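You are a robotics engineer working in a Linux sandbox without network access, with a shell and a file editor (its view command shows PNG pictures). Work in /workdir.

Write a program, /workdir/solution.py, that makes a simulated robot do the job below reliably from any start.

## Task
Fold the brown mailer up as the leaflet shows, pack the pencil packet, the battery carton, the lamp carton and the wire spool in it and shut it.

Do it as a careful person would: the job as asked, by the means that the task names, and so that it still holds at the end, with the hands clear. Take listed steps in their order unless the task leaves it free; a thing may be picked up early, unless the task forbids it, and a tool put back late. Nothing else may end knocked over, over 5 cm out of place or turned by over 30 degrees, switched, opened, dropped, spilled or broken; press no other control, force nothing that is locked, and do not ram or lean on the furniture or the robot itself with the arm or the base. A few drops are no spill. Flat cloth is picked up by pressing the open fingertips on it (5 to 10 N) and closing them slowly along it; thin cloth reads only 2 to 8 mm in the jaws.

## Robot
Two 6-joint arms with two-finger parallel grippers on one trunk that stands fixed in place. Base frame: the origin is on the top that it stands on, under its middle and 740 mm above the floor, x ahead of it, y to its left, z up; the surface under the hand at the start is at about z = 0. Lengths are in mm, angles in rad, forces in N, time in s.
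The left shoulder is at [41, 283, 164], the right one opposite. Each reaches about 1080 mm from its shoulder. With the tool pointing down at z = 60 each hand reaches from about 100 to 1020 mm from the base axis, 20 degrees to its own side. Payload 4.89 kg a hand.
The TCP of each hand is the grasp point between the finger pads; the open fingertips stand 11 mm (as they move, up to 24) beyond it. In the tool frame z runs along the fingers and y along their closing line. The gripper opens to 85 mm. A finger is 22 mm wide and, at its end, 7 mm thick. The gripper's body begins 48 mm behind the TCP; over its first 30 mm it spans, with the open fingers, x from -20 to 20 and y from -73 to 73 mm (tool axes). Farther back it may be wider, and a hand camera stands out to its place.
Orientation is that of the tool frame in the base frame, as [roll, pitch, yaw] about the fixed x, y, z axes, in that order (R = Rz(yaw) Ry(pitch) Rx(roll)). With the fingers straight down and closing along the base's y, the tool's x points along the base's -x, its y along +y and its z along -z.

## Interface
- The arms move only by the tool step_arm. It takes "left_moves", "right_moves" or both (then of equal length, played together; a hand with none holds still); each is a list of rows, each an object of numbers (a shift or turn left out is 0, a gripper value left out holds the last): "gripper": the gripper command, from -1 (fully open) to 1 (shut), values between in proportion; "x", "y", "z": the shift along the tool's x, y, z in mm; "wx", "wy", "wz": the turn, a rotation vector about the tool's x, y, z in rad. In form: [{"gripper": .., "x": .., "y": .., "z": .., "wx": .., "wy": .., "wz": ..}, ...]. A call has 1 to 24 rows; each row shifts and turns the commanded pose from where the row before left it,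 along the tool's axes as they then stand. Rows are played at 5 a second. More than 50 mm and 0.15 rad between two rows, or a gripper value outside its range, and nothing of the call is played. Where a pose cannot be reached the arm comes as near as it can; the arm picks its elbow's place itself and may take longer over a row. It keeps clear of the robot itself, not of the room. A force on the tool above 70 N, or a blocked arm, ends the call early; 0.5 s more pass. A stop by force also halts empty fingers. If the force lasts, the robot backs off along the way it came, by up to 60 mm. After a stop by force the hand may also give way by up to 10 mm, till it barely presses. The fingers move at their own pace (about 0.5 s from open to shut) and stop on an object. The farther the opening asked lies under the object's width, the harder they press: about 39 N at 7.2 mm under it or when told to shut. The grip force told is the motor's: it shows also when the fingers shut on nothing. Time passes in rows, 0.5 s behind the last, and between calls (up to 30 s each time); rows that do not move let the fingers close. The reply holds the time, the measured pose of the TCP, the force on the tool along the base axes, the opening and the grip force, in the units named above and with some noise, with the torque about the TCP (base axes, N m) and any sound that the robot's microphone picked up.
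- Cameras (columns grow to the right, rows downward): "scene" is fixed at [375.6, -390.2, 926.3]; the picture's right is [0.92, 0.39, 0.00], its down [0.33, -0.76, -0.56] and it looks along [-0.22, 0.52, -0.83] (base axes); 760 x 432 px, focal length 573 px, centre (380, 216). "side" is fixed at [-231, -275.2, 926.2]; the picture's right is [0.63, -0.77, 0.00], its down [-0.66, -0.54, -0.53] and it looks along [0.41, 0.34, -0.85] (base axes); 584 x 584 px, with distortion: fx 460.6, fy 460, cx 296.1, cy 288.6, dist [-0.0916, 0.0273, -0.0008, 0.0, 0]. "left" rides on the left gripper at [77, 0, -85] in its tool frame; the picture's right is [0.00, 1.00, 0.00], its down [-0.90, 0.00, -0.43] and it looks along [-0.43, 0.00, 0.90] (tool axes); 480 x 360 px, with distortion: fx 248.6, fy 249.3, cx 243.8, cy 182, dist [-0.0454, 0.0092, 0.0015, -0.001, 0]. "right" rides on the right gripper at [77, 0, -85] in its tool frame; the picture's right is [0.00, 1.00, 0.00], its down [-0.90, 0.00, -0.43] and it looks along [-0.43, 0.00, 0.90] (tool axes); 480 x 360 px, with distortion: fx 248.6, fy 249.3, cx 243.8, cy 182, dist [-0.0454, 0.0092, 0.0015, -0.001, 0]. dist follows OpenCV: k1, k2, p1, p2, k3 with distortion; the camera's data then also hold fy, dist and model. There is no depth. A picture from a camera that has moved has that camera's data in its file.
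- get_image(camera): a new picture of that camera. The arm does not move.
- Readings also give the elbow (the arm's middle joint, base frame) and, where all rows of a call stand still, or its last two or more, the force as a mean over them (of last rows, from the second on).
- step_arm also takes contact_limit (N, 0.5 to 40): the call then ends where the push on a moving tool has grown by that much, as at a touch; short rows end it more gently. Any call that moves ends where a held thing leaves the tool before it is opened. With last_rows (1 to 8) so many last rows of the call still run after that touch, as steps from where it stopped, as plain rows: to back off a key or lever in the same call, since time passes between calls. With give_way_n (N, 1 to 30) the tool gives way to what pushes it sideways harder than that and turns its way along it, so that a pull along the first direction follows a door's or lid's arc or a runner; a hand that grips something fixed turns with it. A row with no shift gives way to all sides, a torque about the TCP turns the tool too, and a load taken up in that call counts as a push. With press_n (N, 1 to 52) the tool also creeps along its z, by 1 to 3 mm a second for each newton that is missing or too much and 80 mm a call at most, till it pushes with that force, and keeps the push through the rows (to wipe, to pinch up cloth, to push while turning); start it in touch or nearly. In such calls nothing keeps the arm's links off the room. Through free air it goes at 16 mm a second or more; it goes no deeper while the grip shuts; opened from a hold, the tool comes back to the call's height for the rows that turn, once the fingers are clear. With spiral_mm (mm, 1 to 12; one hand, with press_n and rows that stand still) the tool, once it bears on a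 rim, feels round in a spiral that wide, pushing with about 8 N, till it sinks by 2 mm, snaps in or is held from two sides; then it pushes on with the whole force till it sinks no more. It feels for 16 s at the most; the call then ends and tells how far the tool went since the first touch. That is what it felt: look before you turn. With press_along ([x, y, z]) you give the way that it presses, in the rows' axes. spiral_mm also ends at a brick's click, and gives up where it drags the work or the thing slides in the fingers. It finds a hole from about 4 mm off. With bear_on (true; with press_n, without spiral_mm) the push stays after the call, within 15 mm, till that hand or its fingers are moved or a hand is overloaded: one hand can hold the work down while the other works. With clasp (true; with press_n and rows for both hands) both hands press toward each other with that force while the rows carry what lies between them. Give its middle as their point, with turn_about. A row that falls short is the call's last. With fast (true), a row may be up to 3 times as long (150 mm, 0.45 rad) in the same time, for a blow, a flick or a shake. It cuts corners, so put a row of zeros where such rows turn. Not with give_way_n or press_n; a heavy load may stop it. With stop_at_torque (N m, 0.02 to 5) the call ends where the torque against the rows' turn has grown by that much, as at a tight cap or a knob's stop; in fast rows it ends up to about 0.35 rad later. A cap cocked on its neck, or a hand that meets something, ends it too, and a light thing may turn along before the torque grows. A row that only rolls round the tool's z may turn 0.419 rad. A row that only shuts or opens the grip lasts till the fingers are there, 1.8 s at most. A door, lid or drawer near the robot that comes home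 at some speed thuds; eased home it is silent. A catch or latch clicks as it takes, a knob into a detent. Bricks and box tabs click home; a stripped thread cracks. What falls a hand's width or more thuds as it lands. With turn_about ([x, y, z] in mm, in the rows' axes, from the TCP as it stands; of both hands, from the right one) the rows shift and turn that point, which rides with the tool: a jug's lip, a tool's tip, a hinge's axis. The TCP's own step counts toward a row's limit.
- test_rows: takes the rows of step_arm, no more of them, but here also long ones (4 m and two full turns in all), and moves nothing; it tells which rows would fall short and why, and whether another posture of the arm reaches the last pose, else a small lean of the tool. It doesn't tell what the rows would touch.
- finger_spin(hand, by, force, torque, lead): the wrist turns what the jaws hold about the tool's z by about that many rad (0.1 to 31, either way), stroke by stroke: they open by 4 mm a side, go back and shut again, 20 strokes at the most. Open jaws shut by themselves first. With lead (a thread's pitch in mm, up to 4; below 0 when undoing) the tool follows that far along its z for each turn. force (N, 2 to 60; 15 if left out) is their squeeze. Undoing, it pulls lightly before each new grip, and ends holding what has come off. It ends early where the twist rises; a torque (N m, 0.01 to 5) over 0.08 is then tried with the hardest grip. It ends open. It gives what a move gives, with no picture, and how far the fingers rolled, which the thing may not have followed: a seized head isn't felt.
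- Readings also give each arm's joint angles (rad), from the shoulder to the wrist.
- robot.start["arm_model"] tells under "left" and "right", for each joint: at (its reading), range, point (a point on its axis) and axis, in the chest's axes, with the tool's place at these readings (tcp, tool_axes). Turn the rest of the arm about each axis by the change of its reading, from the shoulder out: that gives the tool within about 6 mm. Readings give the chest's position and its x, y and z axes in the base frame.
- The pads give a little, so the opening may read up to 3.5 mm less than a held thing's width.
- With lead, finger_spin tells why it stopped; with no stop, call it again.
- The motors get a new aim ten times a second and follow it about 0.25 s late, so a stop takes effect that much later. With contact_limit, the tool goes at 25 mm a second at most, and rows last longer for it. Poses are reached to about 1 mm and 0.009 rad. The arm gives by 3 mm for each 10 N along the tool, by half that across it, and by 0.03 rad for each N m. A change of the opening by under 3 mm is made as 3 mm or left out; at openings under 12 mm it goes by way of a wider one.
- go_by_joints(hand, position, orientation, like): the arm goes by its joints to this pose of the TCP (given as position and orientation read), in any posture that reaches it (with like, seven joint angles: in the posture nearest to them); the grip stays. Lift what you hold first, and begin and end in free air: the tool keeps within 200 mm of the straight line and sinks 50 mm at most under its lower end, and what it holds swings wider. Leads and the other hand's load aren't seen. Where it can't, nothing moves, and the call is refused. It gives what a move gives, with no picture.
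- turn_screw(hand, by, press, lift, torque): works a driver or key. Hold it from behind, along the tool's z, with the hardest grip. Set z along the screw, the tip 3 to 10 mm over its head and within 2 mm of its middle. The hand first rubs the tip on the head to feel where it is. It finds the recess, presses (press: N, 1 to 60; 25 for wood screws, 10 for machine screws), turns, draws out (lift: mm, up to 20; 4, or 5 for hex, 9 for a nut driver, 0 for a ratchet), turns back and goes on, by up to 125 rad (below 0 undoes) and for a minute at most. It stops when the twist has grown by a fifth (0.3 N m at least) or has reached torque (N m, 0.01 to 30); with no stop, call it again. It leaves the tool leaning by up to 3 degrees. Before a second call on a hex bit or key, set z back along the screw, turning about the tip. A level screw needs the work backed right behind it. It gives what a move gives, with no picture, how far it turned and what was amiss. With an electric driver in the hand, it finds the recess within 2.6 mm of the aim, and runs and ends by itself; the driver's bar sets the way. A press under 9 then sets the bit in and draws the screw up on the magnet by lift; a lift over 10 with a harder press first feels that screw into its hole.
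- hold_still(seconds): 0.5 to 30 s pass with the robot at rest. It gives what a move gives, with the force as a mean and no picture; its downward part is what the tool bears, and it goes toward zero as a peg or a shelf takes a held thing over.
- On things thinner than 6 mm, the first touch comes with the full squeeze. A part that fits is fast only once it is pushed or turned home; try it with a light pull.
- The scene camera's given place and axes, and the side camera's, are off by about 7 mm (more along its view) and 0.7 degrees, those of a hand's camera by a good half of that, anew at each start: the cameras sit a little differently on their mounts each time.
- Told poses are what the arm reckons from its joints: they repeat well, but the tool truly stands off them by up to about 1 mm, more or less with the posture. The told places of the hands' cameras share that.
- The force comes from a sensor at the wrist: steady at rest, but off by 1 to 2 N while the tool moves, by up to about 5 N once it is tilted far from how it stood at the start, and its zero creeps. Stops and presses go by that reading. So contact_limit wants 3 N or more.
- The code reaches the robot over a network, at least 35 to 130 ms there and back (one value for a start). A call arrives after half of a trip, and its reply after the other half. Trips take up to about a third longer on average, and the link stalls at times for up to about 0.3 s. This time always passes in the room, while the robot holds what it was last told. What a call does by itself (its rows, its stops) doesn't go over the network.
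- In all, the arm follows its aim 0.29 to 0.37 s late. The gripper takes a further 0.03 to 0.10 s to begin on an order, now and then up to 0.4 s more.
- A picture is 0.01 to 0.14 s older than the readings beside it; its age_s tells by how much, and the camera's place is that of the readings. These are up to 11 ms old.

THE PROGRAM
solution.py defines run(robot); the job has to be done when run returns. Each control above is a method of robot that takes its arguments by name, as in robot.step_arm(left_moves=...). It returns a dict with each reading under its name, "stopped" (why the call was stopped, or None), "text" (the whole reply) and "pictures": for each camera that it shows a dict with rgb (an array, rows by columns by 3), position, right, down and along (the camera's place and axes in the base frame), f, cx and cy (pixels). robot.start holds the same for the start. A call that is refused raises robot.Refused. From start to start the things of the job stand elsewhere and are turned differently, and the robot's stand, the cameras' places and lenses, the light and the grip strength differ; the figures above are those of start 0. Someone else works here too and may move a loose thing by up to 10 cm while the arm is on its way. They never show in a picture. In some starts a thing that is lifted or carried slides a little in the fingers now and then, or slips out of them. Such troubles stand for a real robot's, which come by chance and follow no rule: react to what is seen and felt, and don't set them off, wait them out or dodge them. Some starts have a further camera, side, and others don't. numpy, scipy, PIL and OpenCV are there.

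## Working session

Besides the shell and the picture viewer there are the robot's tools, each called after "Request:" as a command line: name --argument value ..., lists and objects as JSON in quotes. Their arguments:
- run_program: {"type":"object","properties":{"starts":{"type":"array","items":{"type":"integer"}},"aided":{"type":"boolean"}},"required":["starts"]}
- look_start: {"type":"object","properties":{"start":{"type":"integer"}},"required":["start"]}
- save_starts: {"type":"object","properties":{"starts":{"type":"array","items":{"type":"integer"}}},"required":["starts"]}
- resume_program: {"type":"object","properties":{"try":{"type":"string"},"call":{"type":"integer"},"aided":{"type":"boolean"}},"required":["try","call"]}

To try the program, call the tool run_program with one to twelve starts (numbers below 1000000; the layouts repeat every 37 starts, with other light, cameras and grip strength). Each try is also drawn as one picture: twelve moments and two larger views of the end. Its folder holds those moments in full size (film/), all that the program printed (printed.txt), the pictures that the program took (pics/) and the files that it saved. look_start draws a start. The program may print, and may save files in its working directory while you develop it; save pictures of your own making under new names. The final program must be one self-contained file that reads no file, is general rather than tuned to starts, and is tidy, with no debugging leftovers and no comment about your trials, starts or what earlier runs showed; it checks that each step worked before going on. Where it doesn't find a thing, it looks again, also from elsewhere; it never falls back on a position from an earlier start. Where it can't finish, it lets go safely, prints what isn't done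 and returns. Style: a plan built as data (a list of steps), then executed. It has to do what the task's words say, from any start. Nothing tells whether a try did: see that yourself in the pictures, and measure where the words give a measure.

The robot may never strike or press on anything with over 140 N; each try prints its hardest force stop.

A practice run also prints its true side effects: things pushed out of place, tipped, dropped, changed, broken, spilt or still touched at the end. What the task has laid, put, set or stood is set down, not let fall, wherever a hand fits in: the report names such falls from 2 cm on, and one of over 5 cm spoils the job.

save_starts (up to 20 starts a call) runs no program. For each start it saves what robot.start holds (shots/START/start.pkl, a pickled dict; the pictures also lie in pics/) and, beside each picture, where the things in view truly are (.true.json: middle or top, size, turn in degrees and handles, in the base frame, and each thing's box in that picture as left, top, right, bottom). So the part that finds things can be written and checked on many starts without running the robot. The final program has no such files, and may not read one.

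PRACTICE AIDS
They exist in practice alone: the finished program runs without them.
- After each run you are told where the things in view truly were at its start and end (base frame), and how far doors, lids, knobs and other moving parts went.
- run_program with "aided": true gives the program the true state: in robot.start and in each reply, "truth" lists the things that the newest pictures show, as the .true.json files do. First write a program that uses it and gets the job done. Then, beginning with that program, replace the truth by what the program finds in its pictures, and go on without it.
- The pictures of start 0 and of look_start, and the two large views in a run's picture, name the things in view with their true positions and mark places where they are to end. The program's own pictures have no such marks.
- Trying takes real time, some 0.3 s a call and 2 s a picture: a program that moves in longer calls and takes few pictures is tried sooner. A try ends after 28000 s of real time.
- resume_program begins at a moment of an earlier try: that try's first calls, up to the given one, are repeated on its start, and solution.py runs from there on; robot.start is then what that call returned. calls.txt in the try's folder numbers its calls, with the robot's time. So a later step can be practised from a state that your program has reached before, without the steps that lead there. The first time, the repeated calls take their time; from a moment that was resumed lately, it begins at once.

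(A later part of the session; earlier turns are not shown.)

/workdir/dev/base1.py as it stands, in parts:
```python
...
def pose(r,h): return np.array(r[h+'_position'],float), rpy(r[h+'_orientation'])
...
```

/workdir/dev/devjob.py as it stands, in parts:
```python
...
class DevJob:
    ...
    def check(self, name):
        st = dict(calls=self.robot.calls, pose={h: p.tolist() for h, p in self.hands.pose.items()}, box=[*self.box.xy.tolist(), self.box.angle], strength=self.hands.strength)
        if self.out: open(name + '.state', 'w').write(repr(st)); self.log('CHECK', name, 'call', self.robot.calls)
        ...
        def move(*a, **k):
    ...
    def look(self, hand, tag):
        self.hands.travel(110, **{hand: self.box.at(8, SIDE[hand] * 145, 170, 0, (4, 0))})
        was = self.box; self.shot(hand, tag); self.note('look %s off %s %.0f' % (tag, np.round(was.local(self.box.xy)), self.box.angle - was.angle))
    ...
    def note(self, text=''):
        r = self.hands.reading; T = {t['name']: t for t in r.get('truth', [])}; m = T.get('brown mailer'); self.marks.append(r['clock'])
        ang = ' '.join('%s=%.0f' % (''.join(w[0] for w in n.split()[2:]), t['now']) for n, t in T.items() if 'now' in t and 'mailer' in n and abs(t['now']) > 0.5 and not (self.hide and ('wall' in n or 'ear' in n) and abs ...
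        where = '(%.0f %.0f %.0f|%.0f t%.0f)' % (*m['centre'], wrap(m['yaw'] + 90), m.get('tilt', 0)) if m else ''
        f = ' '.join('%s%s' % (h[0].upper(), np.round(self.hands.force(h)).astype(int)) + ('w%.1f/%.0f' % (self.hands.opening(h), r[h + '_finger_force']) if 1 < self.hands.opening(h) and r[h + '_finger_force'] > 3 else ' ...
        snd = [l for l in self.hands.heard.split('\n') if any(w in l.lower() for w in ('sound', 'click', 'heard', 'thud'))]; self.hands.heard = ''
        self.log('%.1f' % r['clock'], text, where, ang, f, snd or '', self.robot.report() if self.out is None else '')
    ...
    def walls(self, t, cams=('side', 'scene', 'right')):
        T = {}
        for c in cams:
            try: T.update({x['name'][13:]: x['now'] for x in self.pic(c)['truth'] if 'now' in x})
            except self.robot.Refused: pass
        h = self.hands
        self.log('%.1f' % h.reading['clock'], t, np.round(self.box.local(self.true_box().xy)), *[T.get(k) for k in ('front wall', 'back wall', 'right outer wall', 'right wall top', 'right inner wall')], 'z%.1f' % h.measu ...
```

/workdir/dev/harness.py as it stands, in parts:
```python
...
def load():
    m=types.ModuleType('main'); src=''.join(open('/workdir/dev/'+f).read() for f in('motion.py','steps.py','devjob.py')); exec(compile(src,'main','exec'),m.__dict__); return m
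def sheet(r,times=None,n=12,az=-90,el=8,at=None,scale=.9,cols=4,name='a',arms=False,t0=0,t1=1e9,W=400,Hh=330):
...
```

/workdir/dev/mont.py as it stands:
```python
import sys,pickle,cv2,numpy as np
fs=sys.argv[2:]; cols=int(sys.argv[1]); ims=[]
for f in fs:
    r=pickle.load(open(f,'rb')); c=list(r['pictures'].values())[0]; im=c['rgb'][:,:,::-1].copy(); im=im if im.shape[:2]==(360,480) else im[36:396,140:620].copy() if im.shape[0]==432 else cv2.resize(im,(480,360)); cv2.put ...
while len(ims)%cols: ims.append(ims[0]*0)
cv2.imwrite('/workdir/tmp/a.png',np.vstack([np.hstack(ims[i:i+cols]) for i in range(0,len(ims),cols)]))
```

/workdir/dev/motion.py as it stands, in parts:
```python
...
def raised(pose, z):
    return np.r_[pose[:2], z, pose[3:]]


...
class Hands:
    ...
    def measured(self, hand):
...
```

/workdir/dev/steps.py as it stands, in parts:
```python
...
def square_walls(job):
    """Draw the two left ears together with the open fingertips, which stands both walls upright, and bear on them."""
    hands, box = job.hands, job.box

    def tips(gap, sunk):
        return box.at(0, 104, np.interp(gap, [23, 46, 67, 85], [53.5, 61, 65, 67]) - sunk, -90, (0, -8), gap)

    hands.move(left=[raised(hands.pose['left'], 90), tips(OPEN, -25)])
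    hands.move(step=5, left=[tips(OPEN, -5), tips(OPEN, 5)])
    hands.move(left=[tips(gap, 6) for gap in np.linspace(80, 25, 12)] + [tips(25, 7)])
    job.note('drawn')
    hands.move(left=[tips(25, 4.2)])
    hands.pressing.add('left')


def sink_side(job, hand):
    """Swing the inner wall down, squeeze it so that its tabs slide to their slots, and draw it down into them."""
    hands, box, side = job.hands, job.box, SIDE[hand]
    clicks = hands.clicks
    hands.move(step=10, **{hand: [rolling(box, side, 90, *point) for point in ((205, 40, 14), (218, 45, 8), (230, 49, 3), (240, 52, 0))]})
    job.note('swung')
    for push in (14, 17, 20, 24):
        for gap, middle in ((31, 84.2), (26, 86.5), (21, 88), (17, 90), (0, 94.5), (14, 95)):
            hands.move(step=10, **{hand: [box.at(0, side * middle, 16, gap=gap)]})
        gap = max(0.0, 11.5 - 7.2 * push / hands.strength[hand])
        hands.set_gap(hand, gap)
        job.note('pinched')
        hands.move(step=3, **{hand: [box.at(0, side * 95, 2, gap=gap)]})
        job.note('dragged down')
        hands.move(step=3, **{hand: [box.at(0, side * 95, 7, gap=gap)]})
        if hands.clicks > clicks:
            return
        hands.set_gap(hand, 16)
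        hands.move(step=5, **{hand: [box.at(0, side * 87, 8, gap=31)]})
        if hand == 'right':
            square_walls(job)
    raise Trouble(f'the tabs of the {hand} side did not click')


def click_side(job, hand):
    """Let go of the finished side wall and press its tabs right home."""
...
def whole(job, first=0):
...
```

Request:
resume_program --try "084_start6" --call 150 --aided true

```text
start 6: the program ran to its end; ended at 394 s after 108 calls; force stops 0; side effects: kit box left front ear is still touched; kit box left back ear is still touched; kit box right inner is still touched; picture: runs/085_start6/film.png
truly, at the start (base frame, mm): brown mailer middle [85.0, 191.0, 2.0], turned -104.0 degrees; pencil packet middle [226.0, -149.0, 13.0], turned -86.0 degrees; brown mailer inside top [89.0, 190.0, 3.0], turned -104.0 degrees; battery carton middle [164.0, -138.0, 14.0], turned -94.0 degrees; lamp carton middle [101.0, -161.0, 13.0], turned -83.0 degrees; wire spool middle [36.0, -144.0, 14.0], turned -89.0 degrees; mailer leaflet middle [541.0, 78.0, 133.0], turned -79.0 degrees; calculator middle [620.0, -475.0, 10.0], turned -102.0 degrees; orange t-shirt middle [359.0, -441.0, 39.0], its own corners (two of the hem, then the upper outer ends) [[419.0, -417.0, 5.0], [368.0, -464.0, 5.0], [251.0, -430.0, 5.0], [334.0, -402.0, 5.0]], the middle of its top edge [343.0, -419.0, 80.0], 17% lying open; brown mailer tuck flap middle [342.0, 129.0, 2.0], turned to -0.0 degrees (shut 90.0, open 0.0); shirt tub middle [340.0, -455.0, 35.0], turned 0.0 degrees; brown mailer left lid wing middle [286.0, 256.0, 2.0], turned to 0.0 degrees (shut 90.0, open 0.0); brown mailer lid middle [259.0, 149.0, 2.0], turned to -0.0 degrees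 (shut 90.0, open 0.0)
truly, at the end (base frame, mm): brown mailer middle [260.0, 192.0, 2.0], turned -104.0 degrees; pencil packet middle [226.0, -149.0, 13.0], turned -86.0 degrees; brown mailer inside top [264.0, 191.0, 3.0], turned -104.0 degrees; battery carton middle [164.0, -138.0, 14.0], turned -94.0 degrees; lamp carton middle [101.0, -161.0, 13.0], turned -83.0 degrees; wire spool middle [36.0, -144.0, 14.0], turned -89.0 degrees; brown mailer right wall top middle [238.0, 100.0, 67.0], turned to 49.4 degrees (shut 90.0, open 0.0); brown mailer right inner wall middle [246.0, 133.0, 69.0], turned to 40.7 degrees (shut 90.0, open 0.0); brown mailer right outer wall middle [237.0, 97.0, 33.0], turned to 90.4 degrees (shut 90.0, open 0.0); brown mailer left front ear middle [251.0, 297.0, 33.0], turned to 80.7 degrees (shut 90.0, open 0.0); brown mailer left back ear middle [319.0, 281.0, 33.0], turned to 78.9 degrees (shut 90.0, open 0.0); brown mailer right back ear middle [272.0, 92.0, 34.0], turned to 90.0 degrees (shut 90.0, open 0.0); brown mailer right front ear middle [205.0, 108.0, 33.0], turned to 90.0 degrees (shut 90.0, open 0.0); brown mailer left outer wall middle [291.0, 319.0, 2.0], turned to 0.0 degrees (shut 90.0, open 0.0); brown mailer right lid wing middle [310.0, 67.0, 121.0], turned to 0.2 degrees (shut 90.0, open 0.0); brown mailer left lid wing middle [362.0, 281.0, 121.0], turned to 0.1 degrees (shut 90.0, open 0.0)
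truly, parts that move: brown mailer tuck flap turns from 90 (shut) to 0 (open) degrees: -0 at the start, -41.6 to 103 on the way, 0.9 at the end; brown mailer left lid wing turns from 90 (shut) to 0 (open) degrees: 0 at the start, 0 to 0.2 on the way, 0.1 at the end; brown mailer lid turns from 90 (shut) to 0 (open) degrees: -0 at the start, -60.3 to 88.3 on the way, -10.2 at the end; brown mailer left back ear turns from 90 (shut) to 0 (open) degrees: 0 at the start, -28.1 to 158.8 on the way, 78.9 at the end; brown mailer right lid wing turns from 90 (shut) to 0 (open) degrees: 0 at the start, 0 to 0.3 on the way, 0.2 at the end; brown mailer back wall turns from 90 (shut) to 0 (open) degrees: -0 at the start, -0 to 147.8 on the way, 62.2 at the end; brown mailer left outer wall turns from 90 (shut) to 0 (open) degrees: -0 at the start, -0 to 0.5 on the way, 0 at the end; brown mailer right back ear turns from 90 (shut) to 0 (open) degrees: 0 at the start, -28.1 to 163.4 on the way, 90 at the end
```

```bash
cd /workdir; dev/T 14 . 190; grep CHECK runs/085*/log.txt; grep -A9 "swung" runs/081_start12/log.txt | head -8 | cut -c1-150
```

```text
== 085_start6
5 z 52.7 [-0.1 1.1 7. ] [-0.07, -0.02, -0.03] [31.0, 32.0] [None, None, 49.3]
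6 z 52.2 [-0.8 -0.1 10.4] [-0.07, 0.04, -0.02] [31.0, 32.0] [None, None, 49.3]
7 z 52.1 [-0.6 0.3 11.6] [-0.01, 0.09, -0.02] [31.0, 32.0] [None, None, 49.3]
8 z 51.7 [-1.3 -0.4 13.2] [-0.04, 0.09, -0.02] [31.0, 32.0] [None, None, 49.3]
9 z 51.0 [-1.1 -0.5 14.1] [-0.07, 0.13, -0.01] [31.0, 31.0] [None, None, 49.3]
10 z 50.9 [-1.1 -0.6 16.8] [-0.04, 0.18, 0.0] [31.0, 31.0] [None, None, 49.3]
11 z 50.7 [-1. -1. 19.3] [0.01, 0.25, 0.01] [31.0, 31.0] [None, None, 49.3]
8 z 50.7 [-1.2 -0.5 11.7] [-0.06, 0.09, -0.01] [31.0, 31.0] [None, None, 49.3]
6 z 50.8 [-0.6 0.1 6.4] [-0.02, -0.04, -0.03] [31.0, 31.0] [None, None, 49.3]
5 z 51.1 [0.1 0.9 3.9] [-0.04, -0.04, -0.04] [31.0, 31.0] [None, None, 49.3]
4 z 51.3 [0. 0.5 3.9] [-0.05, -0.04, -0.04] [31.0, 31.0] [None, None, 49.3]
3 z 52.7 [-0.1 0.2 4. ] [-0.04, -0.05, -0.06] [32.0, 32.0] [None, None, 49.3]
2 z 53.8 [0.1 0.2 3.9] [-0.02, -0.05, -0.06] [32.0, 33.0] [None, None, 49.4]
1 z 54.8 [1.3 -0.1 2.6] [-0.03, -0.04, -0.07] [33.0, 33.0] [None, None, 49.4]
CHECK caged call 186
373.7 swung (259 190 2|-13 t0) riw=79 rwt=73 lfe=82 lbe=80 L[0 1 6] R[0 1 2]  
379.2 squeezed (259 190 2|-14 t0) riw=111 rwt=69 lfe=79 lbe=76 L[0 0 5] R[1 3 0]w9.2/34  
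384.0 pinched (259 188 3|-13 t1) riw=111 rwt=68 lfe=78 lbe=75 low=1 L[0 1 4] R[ 0 -2  1]w9.6/6  
385.7 dragged down (259 189 2|-13 t0) riw=110 rwt=71 lfe=78 lbe=75 L[0 1 4] R[-1 -3 11]w9.2/7  
391.4 pinched (258 188 6|-13 t3) riw=110 rwt=70 lfe=78 lbe=75 low=3 L[0 2 4] R[ 0 -2  0]w10.0/16  
393.1 dragged down (258 189 2|-13 t0) riw=110 rwt=70 lfe=76 lbe=73 low=1 L[0 1 5] R[-1 -6 14]w9.2/14  
398.8 pinched (258 188 6|-13 t2) riw=110 rwt=70 lbe=74 lfe=77 low=2 L[0 2 4] R[ 0 -2  0]w10.0/17  
400.5 dragged down (258 189 2|-13 t0) riw=109 rwt=71 lbe=73 lfe=76 low=1 L[0 1 5] R[-1 -5 14]w9.2/17  
```

```bash
cd /workdir/dev; python3 - <<'E'
s=open('steps.py').read()
s=s.replace('''    hands.move(left=[tips(gap, 6) for gap in np.linspace(80, 25, 12)] + [tips(25, 7)])
    job.note('drawn')
    hands.move(left=[tips(25, 4.2)])
    hands.pressing.add('left')
''','''    hands.move(left=[tips(gap, 5.5) for gap in np.linspace(80, 25, 12)])
    ease_walls(job, 1.0)


def ease_walls(job, slack):
    """Press the left ears down to the floor, then let them rise so that the side wall fits between the walls."""
    hands = job.hands
    hands.move(step=3, left=[raised(hands.pose['left'], 44.0)])
    job.note('drawn %.1f' % hands.measured('left')[2])
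    hands.move(step=3, left=[raised(hands.pose['left'], hands.measured('left')[2] + slack)])
    hands.pressing.add('left')
''')
s=s.replace("    for push in (14, 17, 20, 24):\n","    for push, slack in ((15, 2.2), (19, 0.0), (23, 1.2), (28, 1.0)):\n").replace("        if hand == 'right':\n            square_walls(job)\n","        if hand == 'right':\n            ease_walls(job, slack)\n")
open('steps.py','w').write(s)
E
./mk 085_start6 caged <<'E'
square_walls(job); sink_side(job, 'right'); click_side(job, 'right'); job.look('left', 'right'); job.check('right'); whole(job,'right')
E
```

```text
(no output)
```

Request:
resume_program --try "085_start6" --call 186 --aided true

```text
start 6: the program ran to its end; ended at 718 s after 233 calls; force stops 0; side effects: none; picture: runs/086_start6/film.png
truly, at the start (base frame, mm): brown mailer middle [85.0, 191.0, 2.0], turned -104.0 degrees; pencil packet middle [226.0, -149.0, 13.0], turned -86.0 degrees; brown mailer inside top [89.0, 190.0, 3.0], turned -104.0 degrees; battery carton middle [164.0, -138.0, 14.0], turned -94.0 degrees; lamp carton middle [101.0, -161.0, 13.0], turned -83.0 degrees; wire spool middle [36.0, -144.0, 14.0], turned -89.0 degrees; mailer leaflet middle [541.0, 78.0, 133.0], turned -79.0 degrees; calculator middle [620.0, -475.0, 10.0], turned -102.0 degrees; orange t-shirt middle [359.0, -441.0, 39.0], its own corners (two of the hem, then the upper outer ends) [[419.0, -417.0, 5.0], [368.0, -464.0, 5.0], [251.0, -430.0, 5.0], [334.0, -402.0, 5.0]], the middle of its top edge [343.0, -419.0, 80.0], 17% lying open; brown mailer tuck flap middle [342.0, 129.0, 2.0], turned to -0.0 degrees (shut 90.0, open 0.0); shirt tub middle [340.0, -455.0, 35.0], turned 0.0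 degrees; brown mailer left lid wing middle [286.0, 256.0, 2.0], turned to 0.0 degrees (shut 90.0, open 0.0); brown mailer lid middle [259.0, 149.0, 2.0], turned to -0.0 degrees (shut 90.0, open 0.0)
truly, at the end (base frame, mm): brown mailer middle [276.0, 99.0, 2.0], turned -96.0 degrees; pencil packet middle [290.0, 158.0, 12.0], turned -6.0 degrees; brown mailer inside top [280.0, 99.0, 3.0], turned -96.0 degrees; lamp carton middle [300.0, 111.0, 12.0], turned -6.0 degrees; wire spool middle [249.0, 75.0, 13.0], turned -107.0 degrees; brown mailer right wall top middle [266.0, 4.0, 64.0], turned to 92.7 degrees (shut 90.0, open 0.0); brown mailer left wall top middle [286.0, 194.0, 64.0], turned to 93.6 degrees (shut 90.0, open 0.0); brown mailer right back ear middle [298.0, 1.0, 31.0], turned to 89.5 degrees (shut 90.0, open 0.0); brown mailer right lid wing middle [268.0, 12.0, 39.0], turned to 89.2 degrees (shut 90.0, open 0.0); brown mailer right outer wall middle [266.0, 1.0, 33.0], turned to 89.6 degrees (shut 90.0, open 0.0); brown mailer right inner wall middle [267.0, 8.0, 33.0], turned to 86.6 degrees (shut 90.0, open 0.0); brown mailer left lid wing middle [286.0, 186.0, 39.0], turned to 89.3 degrees (shut 90.0, open 0.0); brown mailer left outer wall middle [286.0, 197.0, 33.0], turned to 89.6 degrees (shut 90.0, open 0.0); brown mailer left inner wall middle [285.0, 190.0, 33.0], turned to 85.8 degrees (shut 90.0, open 0.0); brown mailer left back ear middle [318.0, 191.0, 31.0], turned to 89.5 degrees (shut 90.0, open 0.0); brown mailer left front ear middle [253.0, 197.0, 32.0], turned to 89.5 degrees (shut 90.0, open 0.0)
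truly, parts that move: brown mailer tuck flap turns from 90 (shut) to 0 (open) degrees: -0 at the start, -0 to 117.1 on the way, 88.2 at the end; brown mailer left lid wing turns from 90 (shut) to 0 (open) degrees: 0 at the start, -0.7 to 172 on the way, 89.3 at the end; brown mailer lid turns from 90 (shut) to 0 (open) degrees: -0 at the start, -58.6 to 91.3 on the way, 91.3 at the end; brown mailer right outer wall turns from 90 (shut) to 0 (open) degrees: -0.1 at the start, -0.1 to 100.7 on the way, 89.6 at the end; brown mailer right wall top turns from 90 (shut) to 0 (open) degrees: 1 at the start, -0.1 to 99.2 on the way, 92.7 at the end; brown mailer right inner wall turns from 90 (shut) to 0 (open) degrees: -0 at the start, -0 to 109.2 on the way, 86.6 at the end; brown mailer right front ear turns from 90 (shut) to 0 (open) degrees: 81 at the start, 80.9 to 124.6 on the way, 89.5 at the end; brown mailer right back ear turns from 90 (shut) to 0 (open) degrees: 83.4 at the start, 83.3 to 115.7 on the way, 89.5 at the end
```

```bash
cd /workdir; dev/T 300 'drawn\|swung\|pinched\|dragged\|pressed\|down\|TROUBLE\|bat\[' 150
```

```text
== 086_start6
362.1 drawn 50.6 (260 192 2|-14) rwt=49 riw=41 lbe=80 lfe=82 L[-2 -1 17] R[0 0 1] 
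366.1 swung (260 192 2|-14) rwt=99 riw=48 lfe=81 lbe=79 L[0 0 5] R[0 1 4] 
377.3 pinched (259 192 2|-14) riw=109 rwt=71 lbe=76 lfe=77 L[-1 1 5] R[0 -1 7]w9.3/12 
379.1 dragged down (260 192 2|-14) riw=98 rwt=82 lbe=77 lfe=78 L[-1 1 5] R[-2 -3 17]w9.3/13 ['heard: click, click'] 
388.8 pressed (258 190 2|-14) lbe=77 lfe=78 L[0 0 0] R[0 1 13] 
466.8 swung (246 63 2|-18) lwt=99 liw=49 L[0 -2 3] R[-1 -2 13]w9.6/22 
478.5 pinched (246 63 2|-18) liw=100 lwt=80 L[-1 -1 1]w9.3/9 R[2 2 10]w9.6/23 
480.2 dragged down (246 63 2|-18) liw=97 lwt=83 L[-1 -1 13]w9.3/9 R[2 2 10]w9.6/23 ['heard: click, click'] 
489.0 pressed (246 63 2|-18) L[-5 -5 16] R[1 3 8]w9.6/23 
523.6 down 4.5 (271 105 2|-6) l=-15 L[0 0 1]w31.5/23 R[0 -1 0] 
543.8 down 7.3 (271 105 2|-6) l=-15 L[0 0 1]w30.0/22 R[0 -1 0] 
 bat[26 -55] z13 a9 lam[-143 -277] z13 a-77 pen[8 57] z12 a-1 wir[-209 -267] z14 a-83
575.0 down 14.3 (272 100 2|-6) l=-15 L[0 0 2]w35.7/23 R[0 0 0] 
595.5 down 10.0 (272 100 2|-6) L[0 0 0]w39.9/23 R[0 -1 0] 
 bat[26 -55] z13 a9 lam[23 14] z12 a0 pen[8 60] z12 a0 wir[-23 -27] z13 a79
 bat[25 -55] z13 a9 lam[23 14] z12 a0 pen[8 60] z12 a0 wir[-24 -27] z13 a79
708.7 pressed (276 99 2|-6) llw=89 l=91 tf=88 L[1 2 15] R[0 0 5] 
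```

```bash
cd /workdir; ls runs/084_start13/*.pkl | xargs -n1 basename | tr '\n' ' '; python3 dev/mont.py 4 $(ls runs/084_start13/*.pkl | sed -n '1,3p;7,19p')
```

```text
004_l_cal.pkl 006_l_cal.pkl 008_l_cal.pkl 013_r_cal.pkl 015_r_cal.pkl 017_r_cal.pkl 024_r_survey.pkl 067_l_plate.pkl 081_r_back.pkl 112_r_front.pkl 129_r_rears.pkl 137_l_rears.pkl 149_l_ears.pkl 156_r_ears.pkl 209_l_right.pkl 216_l_carried.pkl 224_l_flat.pkl 273_l_tray.pkl 281_l_ready.pkl 284_l_item.pkl 286_l_item.pkl 292_l_held.pkl 297_l_laid.pkl 299_l_item.pkl 301_l_item.pkl 307_l_held.pkl 312_l_laid.pkl 320_l_item.pkl 322_l_item.pkl 328_l_held.pkl 333_l_laid.pkl 335_l_item.pkl 337_l_item.pkl 343_l_held.pkl 348_l_laid.pkl 351_l_packed.pkl 367_l_wing.pkl 381_l_wings.pkl 415_l_shut.pkl 
```

View /workdir/tmp/a.png

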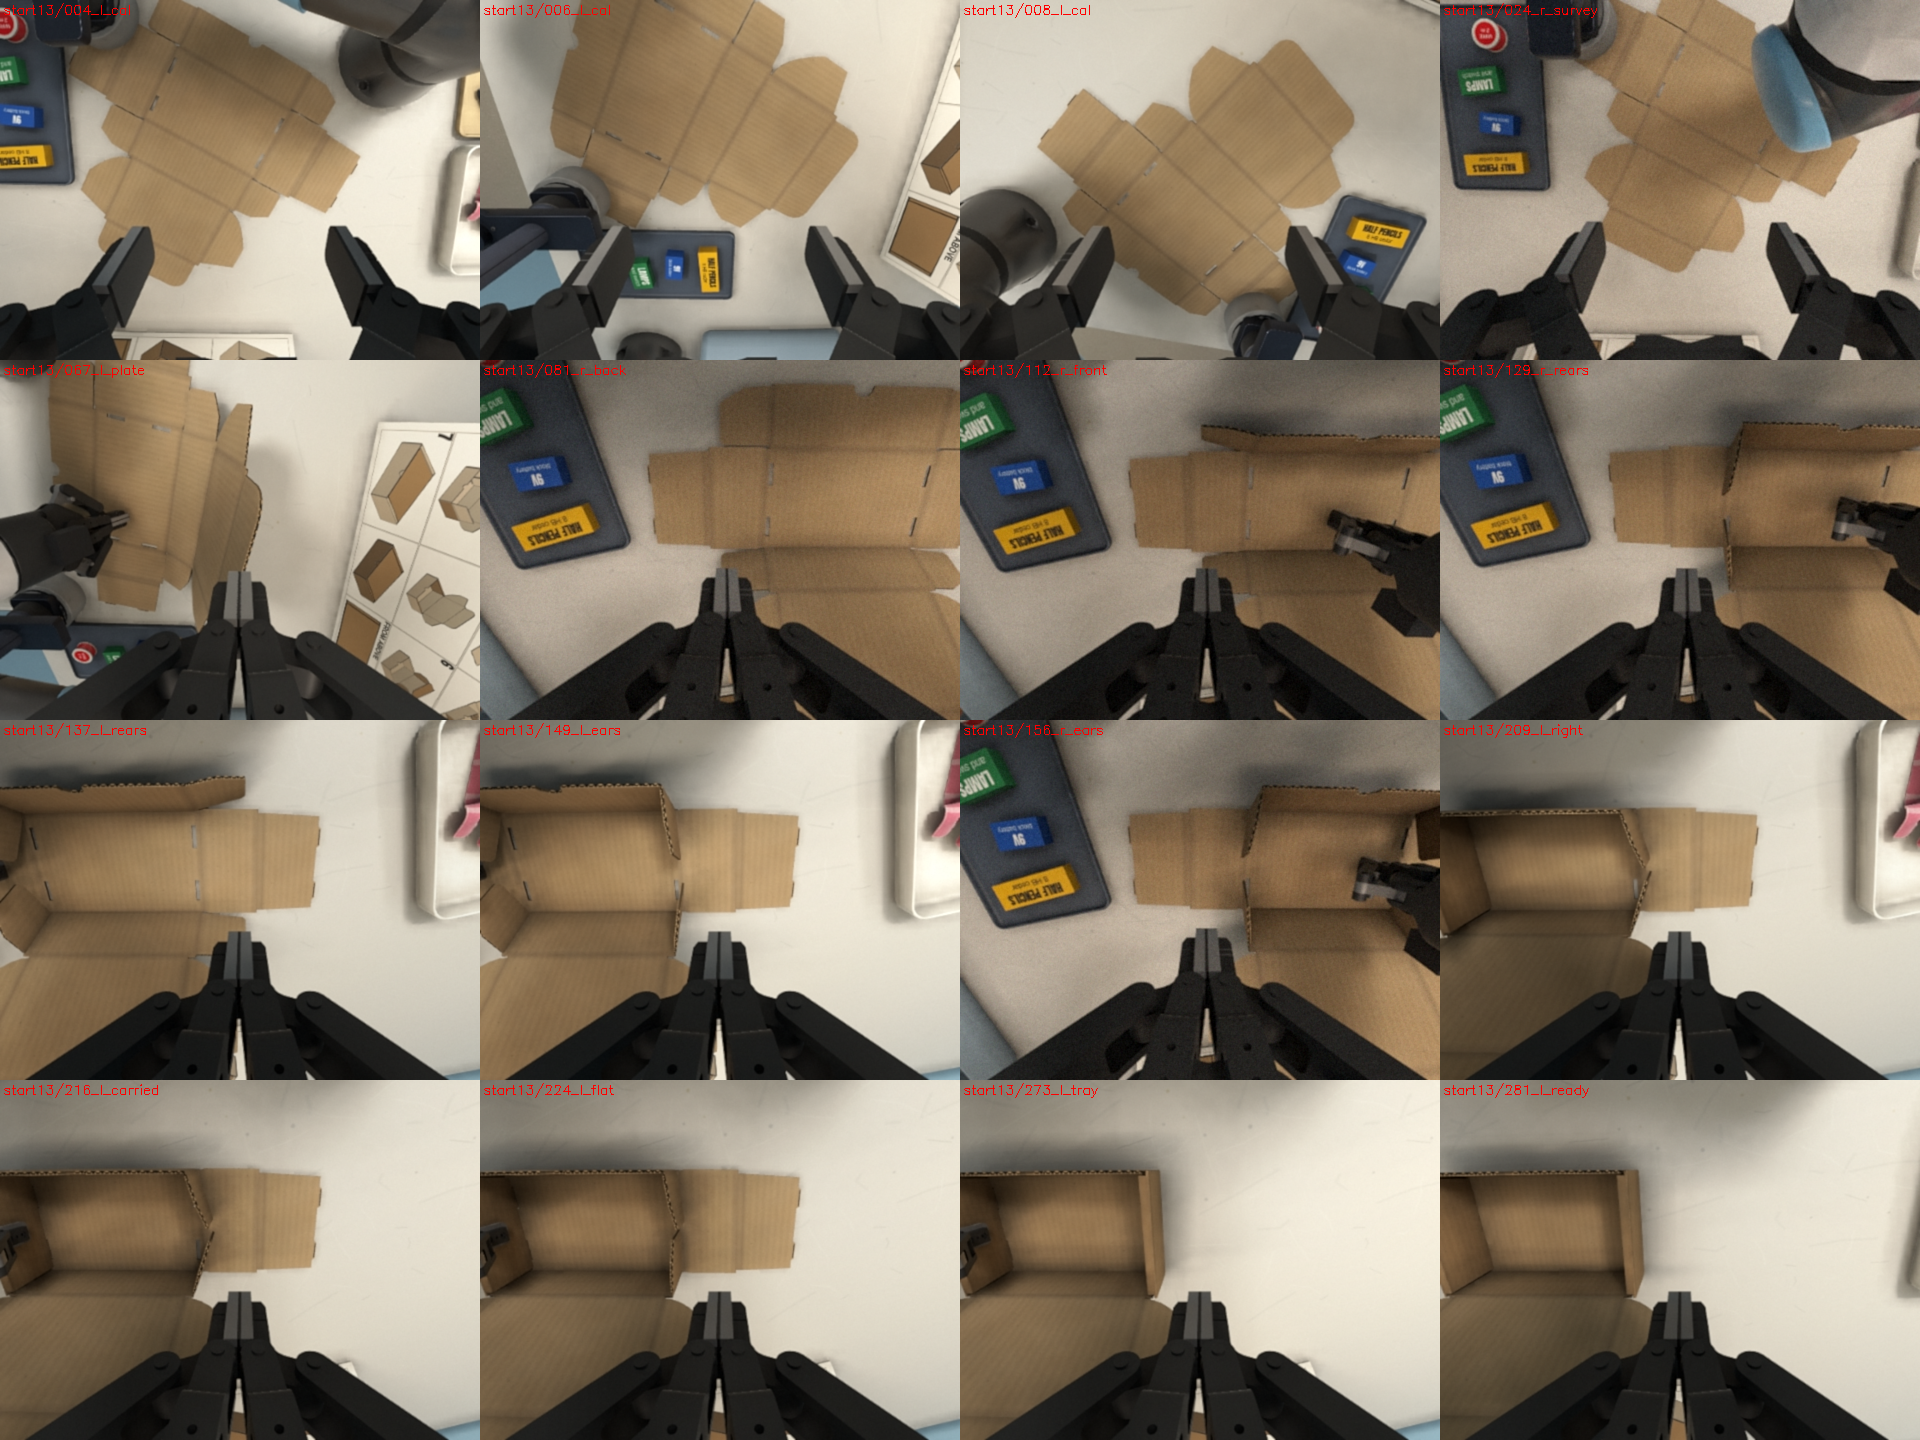

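```bash
cd /workdir; ls; ls dev; wc -l dev/*.py; cat dev/motion.py
```

```text
dev
pics
runs
shots
solution.py
start0
tmp
L
S
T
b1
base0.py
base1.py
cam.py
devjob.py
dry.py
g1.py
g2.py
gap.py
harness.py
kin.py
localsim.py
mk
mont.py
motion.py
reach.py
steps.py
t0.py
t1.py
t10.py
t11.py
t12.py
t13.py
t14.py
t15.py
t16.py
t17.py
t18.py
t19.py
t2.py
t20.py
t21.py
t3.py
t4.py
t5.py
t6.py
t7.py
t8.py
t9.py
   31 dev/base0.py
   57 dev/base1.py
   12 dev/cam.py
   84 dev/devjob.py
   29 dev/dry.py
   15 dev/g1.py
   29 dev/g2.py
   50 dev/gap.py
   18 dev/harness.py
   38 dev/kin.py
  258 dev/localsim.py
    6 dev/mont.py
  223 dev/motion.py
   24 dev/reach.py
  601 dev/steps.py
   11 dev/t0.py
    7 dev/t1.py
    6 dev/t10.py
    9 dev/t11.py
   12 dev/t12.py
   17 dev/t13.py
   12 dev/t14.py
   13 dev/t15.py
   15 dev/t16.py
   15 dev/t17.py
    7 dev/t18.py
    8 dev/t19.py
    7 dev/t2.py
   10 dev/t20.py
    6 dev/t21.py
    9 dev/t3.py
   13 dev/t4.py
    5 dev/t5.py
   17 dev/t6.py
   11 dev/t7.py
   11 dev/t8.py
    6 dev/t9.py
 1702 total
import re

import cv2
import numpy as np

HANDS = ('left', 'right')
OPEN = 85.0


class Trouble(Exception):
    """A step did not go as planned."""


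# ---------------------------------------------------------------- poses

def turn(vector):
    """Rotation matrix of a rotation vector in degrees."""
    return cv2.Rodrigues(np.radians(np.array(vector, float)))[0]


def turn_vector(matrix):
    return cv2.Rodrigues(matrix)[0].ravel()


def unit(angle):
    return np.array([np.cos(np.radians(angle)), np.sin(np.radians(angle))])


def wrap(angle, period=360.0):
    return (angle + period / 2) % period - period / 2


def tip_length(gap):
    """How far the fingertips stand beyond the TCP at this opening."""
    return np.sqrt(57.5 ** 2 - (gap / 2 - 5.7) ** 2) - 33.3


def attitude(pose):
    """Tool axes of a pose: [x, y, z of the fingertips, yaw, lean to x, lean to y, opening]."""
    return turn([-pose[5], pose[4], 0]) @ turn([0, 0, pose[3]]) @ np.diag([-1.0, 1.0, -1.0])


def tool_frame(pose):
    axes = attitude(pose)
    return pose[:3] - tip_length(pose[6]) * axes[:, 2], axes


def raised(pose, z):
    return np.r_[pose[:2], z, pose[3:]]


def with_gap(pose, gap):
    return np.r_[pose[:6], gap]


class Place:
    """A frame on the table; for the mailer, u points to the lid and v to the left."""

    def __init__(self, x, y, angle):
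        self.xy = np.array([x, y], float)
        self.angle = float(angle)
        self.axes = turn([0, 0, angle])[:2, :2]

    def at(self, u, v, z, yaw=0.0, lean=(0.0, 0.0), gap=0.0):
        return np.r_[self.xy + self.axes @ [u, v], z, yaw + self.angle, self.axes @ lean, gap]

    def local(self, point):
        return self.axes.T @ (np.asarray(point)[:2] - self.xy)

    def shifted(self, u, v, turned=0.0):
        return Place(*(self.xy + self.axes @ [u, v]), self.angle + turned)

    def toward(self, other, share):
        return Place(*(self.xy + share * (other.xy - self.xy)), self.angle + share * (other.angle - self.angle))


TABLE = Place(0, 0, 0)


# ---------------------------------------------------------------- the two hands

class Hands:
    """Moves the hands through lists of poses and keeps track of where they were sent."""

    def __init__(self, robot):
        self.robot = robot
        self.reading = robot.start
        self.heard = ''
        self.clicks = 0
        self.pressing = set()
        self.carrying = False
        self.strength = {}
        self.pose = {hand: np.r_[np.zeros(6), OPEN] for hand in HANDS}
        for hand in HANDS:
            self.pose[hand] = self.measured(hand)

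    def measured(self, hand):
        roll, pitch, yaw = np.degrees(self.reading[hand + '_orientation'])
        axes = turn([0, 0, yaw]) @ turn([0, pitch, 0]) @ turn([roll, 0, 0])
        back = -axes[:, 2]
        lean = back[:2] * np.degrees(1 / np.sinc(np.arccos(min(back[2], 1.0)) / np.pi))
        camera = turn([lean[1], -lean[0], 0]) @ -axes[:, 0]
        old = self.pose[hand]
        yaw = old[3] + wrap(np.degrees(np.arctan2(camera[1], camera[0])) - old[3])
        return np.r_[self.reading[hand + '_position'] - tip_length(old[6]) * back, yaw, lean, old[6]]

    def force(self, hand):
        return np.array(self.reading[hand + '_force'])

    def opening(self, hand):
        return self.reading[hand + '_gripper_width']

    def move(self, step=45.0, touch=None, **paths):
        """Pass through the poses given for each hand; True if a touch ended the move."""
        self.pressing -= set(paths)
        tracks = {hand: [self.pose[hand]] for hand in paths}
        for goals in zip(*paths.values()):
            count = max(self.rows_needed(tracks[hand][-1], goal, step) for hand, goal in zip(paths, goals))
            for hand, goal in zip(paths, goals):
                tracks[hand] += list(np.linspace(tracks[hand][-1], goal, count + 1)[1:])
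        rows = {hand: [self.row(a, b) for a, b in zip(track, track[1:])] for hand, track in tracks.items()}
        total = len(next(iter(rows.values())))
        for first in range(0, total, 24):
            last = min(first + 24, total)
            call = {hand + '_moves': rows[hand][first:last] for hand in rows}
            if touch:
                call['contact_limit'] = touch
            self.reading = self.robot.step_arm(**call)
            self.heard += self.reading['text']
            self.clicks += self.reading['text'].count('click')
            for hand in rows:
                self.pose[hand] = tracks[hand][last]
            stopped = self.reading['stopped']
            if stopped:
                done = first + int((re.findall(r'row (\d+)', stopped) or [1])[0])
                for hand in rows:
                    self.pose[hand] = tracks[hand][min(done, total)]
                let_go = 'left the tool' in stopped
                harmless = not self.carrying if let_go else bool(touch)
                self.after_stop(harmless)
                if not harmless:
                    raise Trouble(stopped)
                if not let_go:
                    return True
                return self.move(step, touch, **{hand: track[min(done, total):] for hand, track in tracks.items()})
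            for hand in rows:
                if self.is_astray(hand):
                    self.pose[hand] = self.measured(hand)
                    raise Trouble(f'the {hand} hand fell short of its pose')
        return False

    def after_stop(self, press_again):
        """A stop leaves both hands where they are; one that held the work down takes up its push again."""
        holding = {hand: [self.pose[hand]] for hand in self.pressing}
        for hand in HANDS:
            self.pose[hand] = self.measured(hand)
        self.pressing = set()
        if holding and press_again:
            self.move(step=4, **holding)
            self.pressing = set(holding)

    def is_astray(self, hand):
        miss = np.linalg.norm(self.measured(hand)[:3] - self.pose[hand][:3])
        return miss > 12 + 0.4 * np.linalg.norm(self.force(hand)) or f'{hand} hand out of reach' in self.reading['text']

    @staticmethod
    def rows_needed(start, goal, step):
        change = goal - start
        angle = np.hypot(abs(change[3]), np.linalg.norm(change[4:6]))
        length = np.linalg.norm(change[:3])
        longest = length + 0.43 * angle + 0.3 * abs(change[6])
        return int(np.ceil(max(1, length / step, longest / 49, angle / min(7.0, 0.5 * step))))

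    @staticmethod
    def row(start, goal):
        (p0, r0), (p1, r1) = tool_frame(start), tool_frame(goal)
        values = np.r_[r0.T @ (p1 - p0), turn_vector(r0.T @ r1)]
        row = dict(zip(('x', 'y', 'z', 'wx', 'wy', 'wz'), map(float, values)))
        row['gripper'] = float(np.clip(1 - goal[6] / 42.6, -1, 1))
        return row

    def travel(self, over, **goals):
        """Go up to a height, across, and down to the goals."""
        paths = {}
        for hand, goal in goals.items():
            now = self.pose[hand]
            paths[hand] = [raised(now, max(now[2], over)), raised(goal, max(goal[2], over)), goal]
        self.move(**paths)

    def lift(self, hand, z):
        self.move(**{hand: [raised(self.pose[hand], z)]})

    def press(self, hand, force=20.0, brace=(0.0, 0.0)):
        """Lower the fingertips onto the card till they hold it down; gives the height they are sent to."""
        pose, zero = self.pose[hand], self.force(hand)
        corner = resting(raised(pose, 0))[2]
        self.move(step=8, **{hand: [raised(pose, corner + 9), raised(pose, corner + 1)]})
        for tolerance in (3.5, 3.5, 4, 5, 7, 10):
            excess = self.force(hand) - zero - (*brace, force)
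            if np.linalg.norm(excess) < tolerance:
                self.pressing.add(hand)
                return self.pose[hand][2] - corner
            self.move(step=3, **{hand: [self.pose[hand] + np.r_[excess / (5, 5, 2.8), np.zeros(4)]]})
        raise Trouble('the card could not be held down')

    def try_grip(self):
        """Learn how hard the fingers squeeze, by shutting them on nothing."""
        self.move(**{hand: [with_gap(self.pose[hand], 0)] * 2 for hand in HANDS})
        self.strength = {hand: self.reading[hand + '_finger_force'] for hand in HANDS}

    def grip(self, hand, least, most):
        """Shut the fingers firmly on something whose thickness lies in this range."""
        for _ in range(3):
            self.set_gap(hand, 0)
            width = self.opening(hand)
            if self.reading[hand + '_finger_force'] > 0.8 * self.strength[hand]:
                break
            self.set_gap(hand, width + 18)
        if not least <= self.opening(hand) <= most:
            raise Trouble(f'the {hand} fingers shut to {width:.0f} mm')

    def set_gap(self, hand, gap):
        self.move(**{hand: [with_gap(self.pose[hand], gap)]})
```

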